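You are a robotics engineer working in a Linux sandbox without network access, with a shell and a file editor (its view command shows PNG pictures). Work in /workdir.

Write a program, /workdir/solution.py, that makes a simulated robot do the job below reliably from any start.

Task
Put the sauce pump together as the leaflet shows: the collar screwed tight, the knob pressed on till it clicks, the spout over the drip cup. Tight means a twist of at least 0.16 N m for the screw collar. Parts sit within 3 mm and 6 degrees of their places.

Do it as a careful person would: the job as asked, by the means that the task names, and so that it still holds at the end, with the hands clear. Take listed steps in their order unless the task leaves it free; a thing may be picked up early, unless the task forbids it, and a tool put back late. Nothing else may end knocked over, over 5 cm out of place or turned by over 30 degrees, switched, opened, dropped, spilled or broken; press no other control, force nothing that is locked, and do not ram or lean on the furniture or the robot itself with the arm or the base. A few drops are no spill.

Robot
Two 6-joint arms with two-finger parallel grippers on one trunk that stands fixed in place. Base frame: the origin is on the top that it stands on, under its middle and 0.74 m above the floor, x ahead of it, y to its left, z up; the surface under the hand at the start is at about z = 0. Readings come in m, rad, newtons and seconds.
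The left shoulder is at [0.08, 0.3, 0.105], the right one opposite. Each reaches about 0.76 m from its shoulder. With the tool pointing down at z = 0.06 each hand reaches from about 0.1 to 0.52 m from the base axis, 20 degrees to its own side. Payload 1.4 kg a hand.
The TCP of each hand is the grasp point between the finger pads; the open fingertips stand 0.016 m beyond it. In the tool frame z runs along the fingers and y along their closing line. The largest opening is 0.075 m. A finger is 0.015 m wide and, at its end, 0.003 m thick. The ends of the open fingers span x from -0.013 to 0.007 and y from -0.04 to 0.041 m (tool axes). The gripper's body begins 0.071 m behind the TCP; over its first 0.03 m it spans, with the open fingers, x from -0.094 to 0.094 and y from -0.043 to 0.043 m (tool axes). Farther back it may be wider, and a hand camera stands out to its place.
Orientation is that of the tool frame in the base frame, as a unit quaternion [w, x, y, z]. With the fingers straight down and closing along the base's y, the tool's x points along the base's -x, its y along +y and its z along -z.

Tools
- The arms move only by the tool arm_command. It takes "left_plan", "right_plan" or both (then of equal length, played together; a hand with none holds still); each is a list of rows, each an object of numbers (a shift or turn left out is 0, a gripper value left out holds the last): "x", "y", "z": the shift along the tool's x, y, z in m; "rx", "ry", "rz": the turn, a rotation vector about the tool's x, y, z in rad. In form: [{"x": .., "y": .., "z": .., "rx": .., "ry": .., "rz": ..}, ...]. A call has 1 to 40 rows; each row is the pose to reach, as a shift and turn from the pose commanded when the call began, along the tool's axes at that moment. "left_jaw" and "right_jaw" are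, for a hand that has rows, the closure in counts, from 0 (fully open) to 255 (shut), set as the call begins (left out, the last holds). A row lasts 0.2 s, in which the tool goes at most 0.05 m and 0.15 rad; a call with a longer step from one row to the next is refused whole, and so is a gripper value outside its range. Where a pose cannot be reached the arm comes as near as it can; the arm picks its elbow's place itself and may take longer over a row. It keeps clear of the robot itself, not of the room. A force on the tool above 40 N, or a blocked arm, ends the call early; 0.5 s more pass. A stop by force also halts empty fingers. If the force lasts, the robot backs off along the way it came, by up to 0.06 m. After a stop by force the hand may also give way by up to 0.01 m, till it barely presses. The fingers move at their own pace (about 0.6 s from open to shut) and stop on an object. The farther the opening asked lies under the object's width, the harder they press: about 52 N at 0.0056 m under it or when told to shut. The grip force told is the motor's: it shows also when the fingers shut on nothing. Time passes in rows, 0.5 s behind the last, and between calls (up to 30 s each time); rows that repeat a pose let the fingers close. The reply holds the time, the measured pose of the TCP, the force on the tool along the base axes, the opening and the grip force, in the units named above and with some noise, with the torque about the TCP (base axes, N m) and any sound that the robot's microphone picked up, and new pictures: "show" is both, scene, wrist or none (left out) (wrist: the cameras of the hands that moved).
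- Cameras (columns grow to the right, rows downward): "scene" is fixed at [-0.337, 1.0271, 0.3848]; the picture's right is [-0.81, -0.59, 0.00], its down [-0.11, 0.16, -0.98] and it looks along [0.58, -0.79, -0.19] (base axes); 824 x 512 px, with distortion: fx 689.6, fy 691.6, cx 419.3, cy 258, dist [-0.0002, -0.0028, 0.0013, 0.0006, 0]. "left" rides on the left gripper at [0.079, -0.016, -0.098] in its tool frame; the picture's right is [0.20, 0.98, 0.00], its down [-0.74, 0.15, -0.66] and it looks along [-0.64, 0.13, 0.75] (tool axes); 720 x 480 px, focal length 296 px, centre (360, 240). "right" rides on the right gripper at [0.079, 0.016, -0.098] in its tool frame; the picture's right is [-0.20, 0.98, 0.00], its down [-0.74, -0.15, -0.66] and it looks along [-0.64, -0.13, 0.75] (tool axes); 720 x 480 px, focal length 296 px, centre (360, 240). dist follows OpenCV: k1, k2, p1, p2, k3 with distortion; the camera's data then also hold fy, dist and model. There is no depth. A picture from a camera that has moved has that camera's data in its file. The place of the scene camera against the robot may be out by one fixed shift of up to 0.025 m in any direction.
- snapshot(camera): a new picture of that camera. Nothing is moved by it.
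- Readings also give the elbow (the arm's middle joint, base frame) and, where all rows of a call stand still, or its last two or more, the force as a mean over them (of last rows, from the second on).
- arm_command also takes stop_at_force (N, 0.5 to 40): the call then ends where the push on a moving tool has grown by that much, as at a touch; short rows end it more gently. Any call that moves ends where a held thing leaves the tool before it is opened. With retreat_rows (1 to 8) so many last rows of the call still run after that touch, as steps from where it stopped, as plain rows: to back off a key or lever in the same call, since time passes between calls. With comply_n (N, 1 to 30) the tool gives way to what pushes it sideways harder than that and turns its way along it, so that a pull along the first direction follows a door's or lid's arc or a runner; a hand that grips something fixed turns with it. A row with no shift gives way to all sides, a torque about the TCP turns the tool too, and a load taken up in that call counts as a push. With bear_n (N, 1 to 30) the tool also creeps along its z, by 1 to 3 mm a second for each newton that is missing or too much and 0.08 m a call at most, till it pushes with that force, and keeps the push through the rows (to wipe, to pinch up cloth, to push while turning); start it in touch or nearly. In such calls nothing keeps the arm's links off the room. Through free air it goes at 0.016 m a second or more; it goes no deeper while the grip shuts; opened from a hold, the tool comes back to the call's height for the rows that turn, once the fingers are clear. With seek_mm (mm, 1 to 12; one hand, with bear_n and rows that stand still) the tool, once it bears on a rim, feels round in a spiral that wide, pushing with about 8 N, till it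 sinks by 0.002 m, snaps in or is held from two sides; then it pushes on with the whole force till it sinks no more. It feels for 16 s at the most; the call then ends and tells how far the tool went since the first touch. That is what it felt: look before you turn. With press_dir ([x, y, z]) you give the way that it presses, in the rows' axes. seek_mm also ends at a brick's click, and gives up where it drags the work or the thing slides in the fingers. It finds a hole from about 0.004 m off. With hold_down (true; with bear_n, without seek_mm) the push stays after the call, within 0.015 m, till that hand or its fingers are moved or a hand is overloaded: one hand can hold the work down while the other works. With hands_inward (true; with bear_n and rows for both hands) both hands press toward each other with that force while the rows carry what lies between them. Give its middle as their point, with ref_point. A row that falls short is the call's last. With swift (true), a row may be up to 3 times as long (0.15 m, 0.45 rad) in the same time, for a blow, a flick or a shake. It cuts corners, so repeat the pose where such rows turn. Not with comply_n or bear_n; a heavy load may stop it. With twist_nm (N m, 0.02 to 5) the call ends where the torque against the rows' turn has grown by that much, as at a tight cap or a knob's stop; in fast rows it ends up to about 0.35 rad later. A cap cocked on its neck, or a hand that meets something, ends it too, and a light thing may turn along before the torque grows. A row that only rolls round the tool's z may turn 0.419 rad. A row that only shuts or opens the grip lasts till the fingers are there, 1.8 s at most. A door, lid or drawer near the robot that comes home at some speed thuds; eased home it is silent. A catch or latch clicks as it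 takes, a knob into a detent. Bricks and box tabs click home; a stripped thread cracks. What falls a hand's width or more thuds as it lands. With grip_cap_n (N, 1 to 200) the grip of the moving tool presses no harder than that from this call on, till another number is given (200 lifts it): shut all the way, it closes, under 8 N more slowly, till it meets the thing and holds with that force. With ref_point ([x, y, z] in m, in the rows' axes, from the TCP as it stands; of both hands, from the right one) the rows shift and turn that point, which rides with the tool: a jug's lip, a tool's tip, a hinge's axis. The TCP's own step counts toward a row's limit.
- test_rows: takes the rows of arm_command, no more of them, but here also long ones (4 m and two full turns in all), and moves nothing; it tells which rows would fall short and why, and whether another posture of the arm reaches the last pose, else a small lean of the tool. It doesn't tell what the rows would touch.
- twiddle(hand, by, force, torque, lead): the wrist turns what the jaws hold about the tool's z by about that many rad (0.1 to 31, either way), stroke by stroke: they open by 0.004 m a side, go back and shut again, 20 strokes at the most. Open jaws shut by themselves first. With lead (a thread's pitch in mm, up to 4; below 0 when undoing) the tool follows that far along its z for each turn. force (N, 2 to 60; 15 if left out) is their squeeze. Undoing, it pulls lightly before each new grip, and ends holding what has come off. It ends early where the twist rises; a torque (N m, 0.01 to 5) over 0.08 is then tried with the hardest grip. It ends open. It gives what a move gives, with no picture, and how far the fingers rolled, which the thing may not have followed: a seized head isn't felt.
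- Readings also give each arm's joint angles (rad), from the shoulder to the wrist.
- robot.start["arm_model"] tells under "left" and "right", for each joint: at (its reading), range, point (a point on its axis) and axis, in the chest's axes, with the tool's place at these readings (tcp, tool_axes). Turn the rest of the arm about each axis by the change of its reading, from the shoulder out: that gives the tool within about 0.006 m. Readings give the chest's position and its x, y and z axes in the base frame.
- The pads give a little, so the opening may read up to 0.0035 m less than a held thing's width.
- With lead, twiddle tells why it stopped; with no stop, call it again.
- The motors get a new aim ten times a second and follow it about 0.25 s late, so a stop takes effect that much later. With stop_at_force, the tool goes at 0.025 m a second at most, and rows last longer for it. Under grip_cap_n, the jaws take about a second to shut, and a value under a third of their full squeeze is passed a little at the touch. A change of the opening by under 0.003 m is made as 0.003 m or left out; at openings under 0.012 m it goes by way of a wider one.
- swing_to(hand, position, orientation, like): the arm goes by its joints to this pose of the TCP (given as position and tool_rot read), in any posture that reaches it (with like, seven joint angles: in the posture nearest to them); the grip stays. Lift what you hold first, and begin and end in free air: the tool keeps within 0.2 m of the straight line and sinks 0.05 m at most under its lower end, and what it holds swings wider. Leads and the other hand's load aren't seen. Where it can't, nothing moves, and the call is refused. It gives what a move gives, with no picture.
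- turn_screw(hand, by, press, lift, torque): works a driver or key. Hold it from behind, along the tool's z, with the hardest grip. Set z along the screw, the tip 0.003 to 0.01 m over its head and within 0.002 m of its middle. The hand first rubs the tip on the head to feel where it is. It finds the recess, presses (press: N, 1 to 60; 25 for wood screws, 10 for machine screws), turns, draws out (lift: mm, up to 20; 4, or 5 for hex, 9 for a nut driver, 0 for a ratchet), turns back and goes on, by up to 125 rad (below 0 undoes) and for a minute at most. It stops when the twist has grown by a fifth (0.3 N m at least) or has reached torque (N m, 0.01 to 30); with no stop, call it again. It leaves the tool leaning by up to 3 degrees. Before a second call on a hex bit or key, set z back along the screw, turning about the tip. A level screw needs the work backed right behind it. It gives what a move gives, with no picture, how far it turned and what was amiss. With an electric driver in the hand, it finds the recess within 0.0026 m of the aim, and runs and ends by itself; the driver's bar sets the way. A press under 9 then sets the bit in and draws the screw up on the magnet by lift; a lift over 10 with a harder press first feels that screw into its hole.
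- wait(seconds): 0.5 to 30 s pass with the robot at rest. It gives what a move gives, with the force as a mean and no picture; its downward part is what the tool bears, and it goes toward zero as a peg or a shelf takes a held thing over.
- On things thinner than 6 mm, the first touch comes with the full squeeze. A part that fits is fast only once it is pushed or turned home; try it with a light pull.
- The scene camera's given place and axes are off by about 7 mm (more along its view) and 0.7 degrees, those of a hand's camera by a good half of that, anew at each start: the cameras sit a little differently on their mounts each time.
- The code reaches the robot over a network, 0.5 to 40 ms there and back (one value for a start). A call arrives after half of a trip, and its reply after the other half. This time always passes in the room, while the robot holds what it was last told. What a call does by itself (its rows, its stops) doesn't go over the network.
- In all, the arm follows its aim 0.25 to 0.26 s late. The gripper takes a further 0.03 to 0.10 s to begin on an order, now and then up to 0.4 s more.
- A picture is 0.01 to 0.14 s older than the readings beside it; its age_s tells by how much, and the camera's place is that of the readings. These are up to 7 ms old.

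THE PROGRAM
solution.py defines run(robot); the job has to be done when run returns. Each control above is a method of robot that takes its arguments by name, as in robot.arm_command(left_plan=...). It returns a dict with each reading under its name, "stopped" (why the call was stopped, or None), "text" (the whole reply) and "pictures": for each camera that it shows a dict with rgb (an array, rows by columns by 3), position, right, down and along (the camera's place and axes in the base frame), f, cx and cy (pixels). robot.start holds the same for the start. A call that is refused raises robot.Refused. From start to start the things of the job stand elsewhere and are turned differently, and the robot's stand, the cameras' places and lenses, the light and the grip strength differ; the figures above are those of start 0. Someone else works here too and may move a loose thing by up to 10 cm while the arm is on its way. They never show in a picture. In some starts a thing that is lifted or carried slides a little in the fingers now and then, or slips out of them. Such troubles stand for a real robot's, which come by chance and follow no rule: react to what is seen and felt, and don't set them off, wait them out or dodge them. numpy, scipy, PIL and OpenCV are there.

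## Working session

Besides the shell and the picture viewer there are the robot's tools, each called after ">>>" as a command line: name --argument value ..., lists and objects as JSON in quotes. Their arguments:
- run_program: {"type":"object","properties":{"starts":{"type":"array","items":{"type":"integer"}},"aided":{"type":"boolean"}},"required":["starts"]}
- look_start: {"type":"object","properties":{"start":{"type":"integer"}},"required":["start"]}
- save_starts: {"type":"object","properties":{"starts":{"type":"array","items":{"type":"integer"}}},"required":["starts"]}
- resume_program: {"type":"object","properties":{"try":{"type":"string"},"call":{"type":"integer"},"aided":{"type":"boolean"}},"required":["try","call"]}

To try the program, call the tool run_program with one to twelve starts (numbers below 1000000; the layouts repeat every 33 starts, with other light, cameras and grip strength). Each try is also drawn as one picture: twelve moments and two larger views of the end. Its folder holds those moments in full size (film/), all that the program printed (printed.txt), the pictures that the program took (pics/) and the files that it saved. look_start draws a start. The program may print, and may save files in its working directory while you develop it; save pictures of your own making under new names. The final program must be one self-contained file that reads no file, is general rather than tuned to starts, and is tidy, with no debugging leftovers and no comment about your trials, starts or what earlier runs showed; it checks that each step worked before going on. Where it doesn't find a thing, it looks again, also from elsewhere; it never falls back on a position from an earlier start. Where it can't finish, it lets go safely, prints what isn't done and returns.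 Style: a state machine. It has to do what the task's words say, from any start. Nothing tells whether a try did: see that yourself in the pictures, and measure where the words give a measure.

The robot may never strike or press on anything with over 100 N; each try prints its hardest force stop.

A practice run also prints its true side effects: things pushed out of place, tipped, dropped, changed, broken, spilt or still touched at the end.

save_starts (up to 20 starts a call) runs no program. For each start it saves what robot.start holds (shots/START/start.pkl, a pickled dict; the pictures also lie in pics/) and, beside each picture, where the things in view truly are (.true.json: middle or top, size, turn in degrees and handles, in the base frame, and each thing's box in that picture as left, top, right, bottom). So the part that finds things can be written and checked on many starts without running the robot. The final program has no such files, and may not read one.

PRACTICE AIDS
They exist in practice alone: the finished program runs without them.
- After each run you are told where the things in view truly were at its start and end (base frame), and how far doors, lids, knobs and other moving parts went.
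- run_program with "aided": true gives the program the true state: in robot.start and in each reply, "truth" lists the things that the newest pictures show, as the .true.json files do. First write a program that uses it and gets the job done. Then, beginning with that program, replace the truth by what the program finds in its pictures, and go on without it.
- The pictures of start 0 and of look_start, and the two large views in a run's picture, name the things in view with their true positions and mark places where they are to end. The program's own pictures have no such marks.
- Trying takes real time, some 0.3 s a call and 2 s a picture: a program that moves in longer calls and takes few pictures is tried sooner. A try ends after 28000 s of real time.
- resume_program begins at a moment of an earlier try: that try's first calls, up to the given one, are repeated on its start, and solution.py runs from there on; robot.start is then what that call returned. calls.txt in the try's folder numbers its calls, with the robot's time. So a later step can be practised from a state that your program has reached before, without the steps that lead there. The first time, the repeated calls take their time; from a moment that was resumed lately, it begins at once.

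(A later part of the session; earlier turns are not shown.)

```bash
cd /workdir; ls; ls dev dev/src; wc -l dev/src/*
```

```text
dev
pics
runs
shots
solution.py
start0
dev:
__pycache__
ba0.py
base0.py
cal10.pkl
cal2.py
cal_008_start0.pkl
cal_008_start10.pkl
cal_008_start3.pkl
cams10.pkl
devrun.py
dims.py
expl.py
fba.pkl
fba.py
fing.py
fit2_a.pkl
fit2_b.pkl
hand0.py
hand1.py
hooks.py
kin0.py
kin1.py
lag.py
lag2.py
lag3.py
lag4.py
layouts.pkl
loc.pkl
loc.py
logs.py
mba.py
mba1.pkl
mba2.pkl
mba2.py
mba3.pkl
mba3.py
mba4.pkl
mba4.py
mk.py
old_sol.py
pics.py
refit.py
rep.py
replay.py
resume.txt
rough.pkl
rough.py
selfc.py
show.py
sol.py
src
src_019
surv.py
t1.py
t2.py
t_bias.py
t_cal.py
t_col.py
t_cover.py
t_cover2.py
t_fit.py
t_fit2.py
t_plan.py
t_route.py
t_search.py
t_self.py
t_spr.py
t_why.py
t_why2.py
th10.pkl
touch.py
x.py

dev/src:
a_geometry.py
b_shape.py
c_models.py
d_picture.py
e_belief.py
f_search.py
g_driver.py
h_room.py
i_planner.py
j_hands.py
k_job.py
   171 dev/src/a_geometry.py
   118 dev/src/b_shape.py
   207 dev/src/c_models.py
   122 dev/src/d_picture.py
   365 dev/src/e_belief.py
   241 dev/src/f_search.py
   127 dev/src/g_driver.py
   162 dev/src/h_room.py
   239 dev/src/i_planner.py
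   159 dev/src/j_hands.py
   266 dev/src/k_job.py
  2177 total
```

```bash
cd /workdir/dev/src; cat a_geometry.py b_shape.py c_models.py
```

```text
import contextlib
import functools
import itertools

import cv2
import numpy as np
from scipy.spatial import ConvexHull
from scipy.spatial.transform import Rotation

# ---------------------------------------------------------------------------
# Geometry. Poses are 4x4 matrices; a twist is (shift, turn about the origin).
# ---------------------------------------------------------------------------

MM = 0.001
DEG = np.pi / 180
EX, EY, EZ = np.eye(3)


def unit(v):
    return v / (np.linalg.norm(v, axis=-1, keepdims=True) + 1e-12)


def skew(v):
    return np.array([[0, -v[2], v[1]], [v[2], 0, -v[0]], [-v[1], v[0], 0]])


def turn(vector):
    """The rotation matrix of a rotation vector."""
    return cv2.Rodrigues(np.asarray(vector, float))[0]


def turn_vector(matrix):
    return Rotation.from_matrix(matrix).as_rotvec()


def about(axis, angle):
    """Rotation matrices about one axis by an angle or an array of angles."""
    k = skew(axis)
    angle = np.asarray(angle, float)[..., None, None]
    return np.eye(3) + np.sin(angle) * k + (1 - np.cos(angle)) * (k @ k)


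def pose(place=(0, 0, 0), rotation=np.eye(3)):
    place = np.asarray(place, float)
    matrix = np.zeros(np.broadcast_shapes(place.shape[:-1], rotation.shape[:-2]) + (4, 4))
    matrix[..., :3, :3], matrix[..., :3, 3], matrix[..., 3, 3] = rotation, place, 1
    return matrix


def inverse(matrix):
    back = np.swapaxes(matrix[..., :3, :3], -1, -2)
    return pose(-(back @ matrix[..., :3, 3:])[..., 0], back)


def moved(matrix, points):
    """Points (n, 3) carried by one pose or by a stack of poses."""
    return points @ np.swapaxes(matrix[..., :3, :3], -1, -2) + matrix[..., None, :3, 3]


def shifted(matrix, shift):
    return pose(shift) @ matrix


def upright(x, y, z=0.0, yaw=0.0):
    return pose((x, y, z), about(EZ, yaw))


def yaw_of(matrix):
    return np.arctan2(matrix[1, 0], matrix[0, 0])


def wrapped(angle, period=2 * np.pi):
    return (angle + period / 2) % period - period / 2


def nudged(matrix, step):
    """A pose after a small step (shift, turn) along its own axes."""
    return matrix @ pose(step[:3], turn(step[3:]))


def step_between(a, b):
    relative = inverse(a) @ b
    return np.r_[relative[:3, 3], turn_vector(relative[:3, :3])]


def adjoint(matrix):
    """Maps a step along a pose's own axes to a twist in the outer frame."""
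    rotation = matrix[:3, :3]
    return np.block([[rotation, skew(matrix[:3, 3]) @ rotation], [np.zeros((3, 3)), rotation]])


def between(a, b, count):
    """Poses on the straight way from a to b, without a."""
    part = np.arange(1, count + 1)[:, None] / count
    turns = Rotation.from_rotvec(part * step_between(a, b)[3:]).as_matrix()
    return pose(a[:3, 3] + part * (b[:3, 3] - a[:3, 3]), a[:3, :3] @ turns)


# ---------------------------------------------------------------------------
# Kinematics of the two arms, which mirror each other.
# ---------------------------------------------------------------------------

SIDES = {"left": 1, "right": -1}
JOINT_LOW = np.array([-2.583, -1.536, 0.035, -1.536, 0.035, -2.059])
JOINT_HIGH = np.array([3.019, 2.059, 3.054, 1.536, 3.107, 2.059])
JOINT_SQUARE = np.array([0, 0, np.pi / 2, 0, np.pi / 2, 0])
TOOL_DOWN = np.diag([-1.0, 1.0, -1.0])


def tool_rotation(heading, tilt):
    """The tool pointing down, leant by tilt toward heading, with level fingers."""
    return about(EZ, heading) @ about(EY, -np.asarray(tilt)) @ TOOL_DOWN


class Chain:
    """One arm, described in the posture with the upper arm up and the rest level."""

    def __init__(self, side):
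        self.sign = s = SIDES[side]
        self.root = np.array([0.06, 0.3 * s, 0.105])
        self.points = self.root + np.array([[0, 0, 0], [0.02, 0, 0], [0.02, 0, 0.264], [0.265, 0, 0.324],
                                            [0.339, 0, 0.324], [0.339, 0, 0.324]])
        self.axes = np.array([-s * EZ, EY, EY, EY, s * EZ, -s * EX])
        self.tool = pose(self.root + [0.5053, 0, 0.28], about(EY, np.pi / 2))

    def links(self, q):
        """How each link has moved from the square posture, for joint angles (..., 6)."""
        links, total = [], np.eye(4)
        for i, (point, axis) in enumerate(zip(self.points, self.axes)):
            rotation = about(axis, q[..., i] - JOINT_SQUARE[i])
            total = total @ pose(point - rotation @ point, rotation)
            links.append(total)
        return links

    def forward(self, q):
        return self.links(q)[-1] @ self.tool

    def twists(self, q):
        """The twist that each joint gives the tool, as columns."""
        columns = []
        for link, point, axis in zip(self.links(q), self.points, self.axes):
            way = link[:3, :3] @ axis
            columns.append(np.r_[skew(link[:3, :3] @ point + link[:3, 3]) @ way, way])
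        return np.array(columns).T

    def joints(self, tool):
        """Joint angles for tool poses (..., 4, 4); not-a-number beyond the arm's length."""
        rotation = tool[..., :3, :3]
        wrist = tool[..., :3, 3] - 0.044 * rotation[..., 0] - 0.1663 * rotation[..., 2] - self.root
        swing = np.arctan2(wrist[..., 1], wrist[..., 0])
        local = about(EZ, -swing) @ rotation
        yaw = np.arcsin(np.clip(local[..., 1, 2], -1, 1))
        pitch = wrapped(np.arctan2(-local[..., 2, 2], local[..., 0, 2]) - np.pi / 2) + np.pi / 2
        rest = about(EZ, -yaw) @ about(EY, -pitch) @ local
        roll = np.arctan2(rest[..., 2, 1], rest[..., 1, 1])
        out = np.hypot(wrist[..., 0], wrist[..., 1]) - 0.02 - 0.074 * np.cos(pitch)
        up = wrist[..., 2] + 0.074 * np.sin(pitch)
        upper, fore = 0.264, np.hypot(0.245, 0.06)
        cosine = (out ** 2 + up ** 2 - upper ** 2 - fore ** 2) / (2 * upper * fore)
        bend = np.arccos(np.where(np.abs(cosine) <= 1, cosine, np.nan))
        shoulder = np.arctan2(out, up) - np.arctan2(fore * np.sin(bend), upper + fore * np.cos(bend))
        elbow = bend + np.arctan2(0.06, 0.245)
        return np.stack([-self.sign * swing, shoulder, elbow, pitch - shoulder - elbow + np.pi / 2,
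                         np.pi / 2 + self.sign * yaw, -self.sign * roll], -1)


def joint_room(q):
    """How far the joint that is nearest to its end is from it; below zero if out of reach."""
    return np.nan_to_num(np.minimum(q - JOINT_LOW, JOINT_HIGH - q).min(-1), nan=-1.0)




# ---------------------------------------------------------------------------
# Shapes: convex solids (for hiding and for clearance) and edges (for fitting).
# ---------------------------------------------------------------------------

class Shape:
    """A rigid body. It is drawn in millimetres and answers in metres."""

    def __init__(self):
        self._solids, self._edges, self.hulls = [], [], []

    def solid(self, corners, sign=1):
        """The convex hull of some corners; with sign -1 it is a hole in the other solids."""
        corners = np.asarray(corners, float) * MM
        hull = ConvexHull(corners)
        self._solids.append((hull.equations[np.unique(hull.equations.round(6) + 0.0, axis=0, return_index=True)[1]], sign))
        self.hulls.append(corners[hull.vertices])

    def edge(self, points, tangents, radius=0.0, slack=0.6, facing=np.zeros(3)):
        """Edge points. With a radius they are the axis of a rod, whose two outlines are the edges.

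        With facing, only that quarter of the rod is there: it is a rounded edge.
        """
        for signed in ((radius, -radius) if radius else (0.0,)):
            extra = np.tile([signed * MM, slack * MM, len(self._edges)], (len(points), 1))
            self._edges.append(np.c_[np.asarray(points) * MM, unit(np.asarray(tangents, float)),
                                     np.broadcast_to(unit(facing), (len(points), 3)), extra])

    def line(self, a, b, radius=0.0, trim=1.0, slack=0.6, facing=np.zeros(3)):
        a, b = np.array(a, float), np.array(b, float)
        length = np.linalg.norm(b - a)
        count = int(length / 1.5 + 0.37)
        if count:
            part = (trim + (np.arange(count) + 0.5) / count * (length - 2 * trim)) / length
            self.edge(a + part[:, None] * (b - a), np.tile(b - a, (count, 1)), radius, slack, facing)

    def loop(self, width, length, z, x=0.0, y=0.0, corner=0.0, blunt=0.0, up=1, sign=1, slack=0.6):
        """A level edge round a rectangle with round corners. It may be blunt, and then faces up or down."""
        middle, half = np.array([x, y, z - up * blunt]), np.array([width / 2 - corner, length / 2 - corner, 0])
        reach = corner - sign * blunt
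        count = int(reach * 1.05 + 0.37)
        for quarter in range(4):
            out, on = about(EZ, quarter * np.pi / 2)[:, :2].T
            self.line(middle + half * (out - on) + reach * out, middle + half * (out + on) + reach * out, blunt,
                      0.0 if corner else 1.0, slack, (sign * out + up * EZ) * blunt)
            if count > 0:
                ways = about(EZ, (np.arange(count) + 0.5) / count * np.pi / 2) @ out
                self.edge(middle + half * (out + on) + reach * ways, np.cross(EZ, ways), blunt, slack,
                          (sign * ways + up * EZ) * blunt)

    def box(self, width, length, low, high, x=0.0, y=0.0, sign=1, corner=0.0, blunt=(0.0, 0.0), edges="low high side"):
        """An upright box or, with sign -1, a hole. Its upright edges and its two ends may be rounded."""
        half, corners = np.array([width / 2 - corner, length / 2 - corner, 0]), []
        ways = about(EZ, np.arange(16) * np.pi / 8)[:, :, 0]
        for name, z, up, round_off in (("low", low, -1, blunt[0]), ("high", high, 1, blunt[1])):
            rims = [corner * ways + (z - up * round_off) * EZ, (corner - round_off) * ways + z * EZ] if sign > 0 else [
                1.02 * corner * ways + z * EZ]
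            corners += [rim + half * (i, j, 0) + (x, y, 0) for rim in rims for i in (-1, 1) for j in (-1, 1)]
            if name in edges:
                self.loop(width, length, z, x, y, corner, round_off, up, sign, 0.6 + round_off * (sign < 0))
        self.solid(np.concatenate(corners), sign)
        ways = np.array([(i, j, 0) for i in (-1, 1) for j in (-1, 1)] if half.any() else [(0, 0, 0)])
        for way in ways if "side" in edges else ():
            foot = half * way + (x, y, 0)
            self.line(foot + (low + blunt[0]) * EZ, foot + (high - blunt[1]) * EZ, corner, 0.5, facing=way * corner)

    def cylinder(self, radius, low, high, x=0.0, y=0.0, **options):
        self.box(2 * radius, 2 * radius, low, high, x, y, corner=radius, **options)

    def pipe(self, path, radius):
        """A round pipe along a path in the plane x = 0."""
        path = np.array(path, float)
        angle = np.arange(8) * np.pi / 4
        for a, b in zip(path, path[1:]):
            ring = 0.95 * radius * (np.outer(np.cos(angle), EX) + np.outer(np.sin(angle), np.cross(unit(b - a), EX)))
            self.solid(np.r_[a + ring, b + ring])
            self.line(a, b, radius=radius, trim=0.0, slack=1.5)

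    def done(self):
        self.planes = np.concatenate([planes for planes, _ in self._solids])
        self.firsts = np.cumsum([0] + [len(planes) for planes, _ in self._solids[:-1]])
        self.signs = np.array([sign for _, sign in self._solids])
        table = np.concatenate(self._edges) if self._edges else np.zeros((0, 12))
        self.points, self.tangents, self.facings = table[:, :3], table[:, 3:6], table[:, 6:9]
        self.radii, self.slacks, self.runs = table[:, 9:].T
        corners = np.concatenate(self.hulls)
        self.low, self.high = corners.min(0), corners.max(0)
        self.middle = (self.low + self.high) / 2
        self.reach = np.linalg.norm(corners - self.middle, axis=1).max()
        return self

    def outline(self, eye):
        """The edge points as seen from eye, in the shape's frame, and which of them are there."""
        sight, radii = eye - self.points, self.radii[:, None]
        sight -= (sight * self.tangents).sum(1, keepdims=True) * self.tangents
        distance = np.linalg.norm(sight, axis=1, keepdims=True) + 1e-9
        lean = np.clip(np.abs(radii) / distance, 0, 1)
        aside = np.cross(self.tangents, sight / distance) * np.sqrt(1 - lean ** 2)
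        normals = np.sign(radii) * aside + lean * sight / distance
        return self.points + np.abs(radii) * normals, ((normals - 0.707 * self.facings) * self.facings).sum(1) >= 0

    def material(self, points, eye):
        """How much material lies between each point and the eye."""
        way = eye - points
        rate = way @ self.planes[:, :3].T
        rate[rate == 0] = 1e-12
        cross = -(points @ self.planes[:, :3].T + self.planes[:, 3]) / rate
        enter = np.maximum.reduceat(np.where(rate < 0, cross, 0), self.firsts, axis=1).clip(0, 1)
        leave = np.minimum.reduceat(np.where(rate > 0, cross, 1), self.firsts, axis=1).clip(0, 1)
        return np.maximum(leave - enter, 0) @ self.signs * np.linalg.norm(way, axis=1)

    def distance(self, points):
        """A lower bound of each point's distance from the shape, its holes taken as filled."""
        each = np.maximum.reduceat(points @ self.planes[:, :3].T + self.planes[:, 3], self.firsts, axis=1)
        return each[:, self.signs > 0].min(1)


# ---------------------------------------------------------------------------
# The things of the job. Each stands on z = 0; +y is the pump's back.
# ---------------------------------------------------------------------------

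def base_shape():
    shape = Shape()
    shape.box(110, 210, 0, 12)
    for length, y, top, bevel in ((122, 30, 37, 3.5), (52, -66.7, 18.2, 3)):
        shape.box(68, length + 8, 12, top, y=y)
        shape.box(62, length + 2, 12, top, y=y, sign=-1, edges="")
        shape.loop(64, length + 4, top, y=y)
        shape.loop(60, length, top - bevel, y=y, slack=2.5)
    shape.loop(60, 122, 12, y=30)
    return shape.done()


def cup_shape():
    shape = Shape()
    shape.box(58, 49.6, 0, 19.6, corner=5.5, blunt=(2.7, 0.8))
    shape.box(54.2, 45.8, 3, 19.6, sign=-1, corner=3.2, blunt=(0, 0.8), edges="high")
    return shape.done()


def jar_shape():
    shape = Shape()
    shape.box(58, 119.8, 0, 100, corner=4.2, blunt=(1, 0.8))
    shape.box(53, 114.8, 3, 100, sign=-1, corner=2.6, edges="high")
    return shape.done()


def lid_shape():
    shape = Shape()
    shape.box(58, 120, 8, 14)
    shape.box(49.7, 111.5, 0, 8, edges="low side")
    shape.box(34.8, 34.8, 0, 14, y=22, sign=-1, edges="low high")
    shape.box(17.7, 17.7, 0, 14, y=-34, sign=-1, edges="low high")
    return shape.done()


def barrel_shape():
    shape = Shape()
    shape.cylinder(15.6, 0, 76, blunt=(1, 0), edges="low side")
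    shape.box(33, 33, 76, 86, edges="low side")
    shape.cylinder(24, 86, 92)
    shape.cylinder(15.5, 92, 104)
    shape.cylinder(12.3, 3, 104, sign=-1, edges="high")
    return shape.done()


def ball_shape():
    shape, k = Shape(), np.arange(30)
    z = (k + 0.5) / 30
    ways = np.c_[np.sqrt(1 - z * z) * np.cos(2.4 * k), np.sqrt(1 - z * z) * np.sin(2.4 * k), z]
    shape.solid(np.r_[ways, -ways] * 7.6 + 8 * EZ)
    shape.edge(np.tile(8 * EZ, (30, 1)), ways, 7.75)
    return shape.done()


def spring_shape():
    shape = Shape()
    shape.cylinder(11.3, 0.7, 61.3)
    shape.cylinder(9.3, 0.7, 61.3, sign=-1, edges="low high")
    return shape.done()


def plunger_shape():
    shape = Shape()
    shape.cylinder(11.85, 0, 13.2, blunt=(1, 0))
    shape.cylinder(5, 13.2, 82.7, edges="low side")
    shape.cylinder(3.45, 82.7, 85, edges="high")
    return shape.done()


def bush_shape(radius, height, bore):
    shape = Shape()
    shape.cylinder(radius, 0, height)
    shape.cylinder(bore, 0, height, sign=-1, edges="high")
    return shape.done()


def knob_shape():
    shape = Shape()
    shape.cylinder(11.9, 0, 14, edges="low side")
    shape.cylinder(19.8, 14, 27, blunt=(2.3, 6.3))
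    return shape.done()


def spout_shape():
    shape, bend = Shape(), np.linspace(0, np.pi / 2, 4)
    shape.cylinder(6, 0, 76, edges="low side")
    shape.box(16, 16, 76, 86, edges="low side")
    shape.box(26, 26, 86, 91.6)
    over = [(0, 13 * np.cos(a) - 13, 119.3 + 13 * np.sin(a)) for a in bend]
    down = [(0, -51.5 - 13 * np.sin(a), 119.3 + 13 * np.cos(a)) for a in bend]
    shape.pipe([(0, 0, 91.6)] + over + down + [(0, -64.5, 111.5)], 6)
    shape.loop(12, 12, 111.5, y=-64.5, corner=6)
    return shape.done()


def holder_shape():
    shape = Shape()
    shape.box(200, 70, 0, 6.5)
    shape.cylinder(10.6, 6.5, 58, 75.4, 10.2)
    shape.cylinder(6.6, 6.5, 25.4)
    shape.cylinder(6.6, 6.5, 14.6, -70)
    return shape.done()


def leaflet_shape():
    def on_board(across, up):
        return across, -97 + up / 2, up * np.sqrt(0.75)

    shape = Shape()
    board = [on_board(across, up) for across in (-210, 210) for up in (0, 306)]
    shape.solid(board + [(-210, 97, 0), (210, 97, 0)])
    for up in (2, 100, 190, 280, 306):
        shape.line(on_board(-210, up), on_board(210, up), slack=5)
    for across in (-210, -121, 40, 210):
        shape.line(on_board(across, 10), on_board(across, 280), slack=5)
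    return shape.done()


def trunk_shape():
    """The trunk and the plates under the two arms."""
    shape = Shape()
    shape.cylinder(50, 0, 45, edges="")
    shape.cylinder(36, 45, 130, edges="")
    shape.pipe([(0, 0, 100), (-130, 0, 520)], 22)
    for y in (-300, 300):
        shape.solid(list(itertools.product((25, 95), (y - 101, y + 101), (0, 6))))
    return shape.done()


def finger_shape(sign):
    """One finger, with its pad in the plane y = 0 of the tool frame."""
    shape = Shape()
    waist = [(9, 0, -40), (-57, 0, -40), (9, 17, -40), (-57, 20, -40)]
    tip = [(x, y, 13.5) for x in (-6, 7) for y in (0, 3)]
    root = [(x, y, z) for x in (-94, 9) for y in (0, 25) for z in (-53, -63)]
    for corners in (tip + waist, waist + root):
        shape.solid(np.array(corners) * [1, sign, 1])
    return shape.done()


def palm_shape(sign):
    """The rail behind the fingers, and the outlines that the wide open fingers show to the camera."""
    shape = Shape()
    shape.solid(list(itertools.product((-96, 11), (-62, 62), (-61, -90))))
    for path in ([(-4.4, -37.4, 11.5), (-8.7, -37.4, 6.8), (-15.3, -37.5, -0.8), (-42.4, -37.9, -41.4)],
                 [(8.5, -39.8, 10), (9.5, -43.4, -15.4), (11, -56.5, -50.3)],
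                 [(-6.3, 37.6, 12.1), (-10.6, 37.5, 7.4), (-17.2, 37.4, -0.2), (-44.4, 37.1, -40.7)],
                 [(6.4, 40.8, 10.7), (7.2, 44.8, -14.6), (8, 58.6, -49.3)]):
        path = np.array(path) * [1, sign, 1]
        for a, b in zip(path, path[1:]):
            shape.line(a, b, trim=1.5, slack=500)
    return shape.done()


FINGERS = {sign: finger_shape(sign) for sign in (-1, 1)}
STANDING = np.eye(4)


def lying(length, radius, other_radius=None):
    """How a round part of some length rests on its side."""
    slope = np.arctan2((other_radius or radius) - radius, length)
    rotation = about(EX, slope - np.pi / 2)
    return pose(np.array([0, -length / 2, radius * np.cos(slope)]) * MM, rotation)


class Kind:
    """What is known of a thing beforehand.

    colour: its colour class. core: points of it that show this colour from all sides (mm).
    period: the turn about z after which it is the same again, 0 for a round thing.
    rests: its poses at rest on a flat top. decks: its own flat tops (width, length, y, z).
    roughness: how far off a fit of its shape may be (mm).
    """

    def __init__(self, shape, colour, core, period, rests=(STANDING,), decks=(), roughness=0.1):
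        self.shape, self.colour, self.core = shape, colour, np.array(core, float) * MM
        self.period, self.rests, self.decks = period * DEG, rests, np.array(decks, float) * MM
        self.roughness = roughness


KINDS = {
    "holder": Kind(holder_shape(), "teal", [(x, y, 6) for x in (-85, -35, 35, 90) for y in (-22, 22)], 360,
                   decks=[(200, 70, 0, 8)]),
    "lid": Kind(lid_shape(), "black", [(x, y, 12) for x in (-22, 22) for y in (-48, 0, 48)], 360,
                decks=[(58, 120, 0, 14)]),
    "base": Kind(base_shape(), "grey", [(0, y, 12) for y in (-70, 0, 70)], 360, decks=[(110, 210, 0, 12)]),
    "leaflet": Kind(leaflet_shape(), "printed", [(x, z * 0.577 - 97, z) for x in range(-175, 180, 25) for z in (45, 125)],
                    360, roughness=5.0),
    "knob": Kind(knob_shape(), "red", [(12, 0, 22), (-12, 0, 22), (0, 12, 22), (0, -12, 22)], 0),
    "ring": Kind(bush_shape(12.9, 13.5, 6.2), "yellow", [(8, 0, 9), (-8, 0, 9), (0, 8, 9), (0, -8, 9)], 0),
    "ball": Kind(ball_shape(), "red", [(0, 0, 8)], 0),
    "cup": Kind(cup_shape(), "black", [(x, y, 10) for x in (-19, 19) for y in (-15, 15)], 180),
    "collar": Kind(bush_shape(21, 17.4, 6.2), "black", [(12, 0, 12), (-12, 0, 12), (0, 12, 12), (0, -12, 12)], 0),
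    "jar": Kind(jar_shape(), "pale", [(0, y, 50) for y in (-40, 0, 40)], 180),
    "spout": Kind(spout_shape(), "grey", [(0, 0, 88), (0, -32, 132)], 360),
    "barrel": Kind(barrel_shape(), "grey", [(0, 0, 20), (0, 0, 60)], 90),
    "plunger": Kind(plunger_shape(), "grey", [(0, 0, 7), (0, 0, 40), (0, 0, 70)], 0),
    "spring": Kind(spring_shape(), "wiry", [(0, 0, z) for z in (8, 23, 39, 54)], 0, rests=(STANDING, lying(62, 11.5)),
                   roughness=0.4),
}
SOCKET = np.array([75.4, 10.2, 8]) * MM
```

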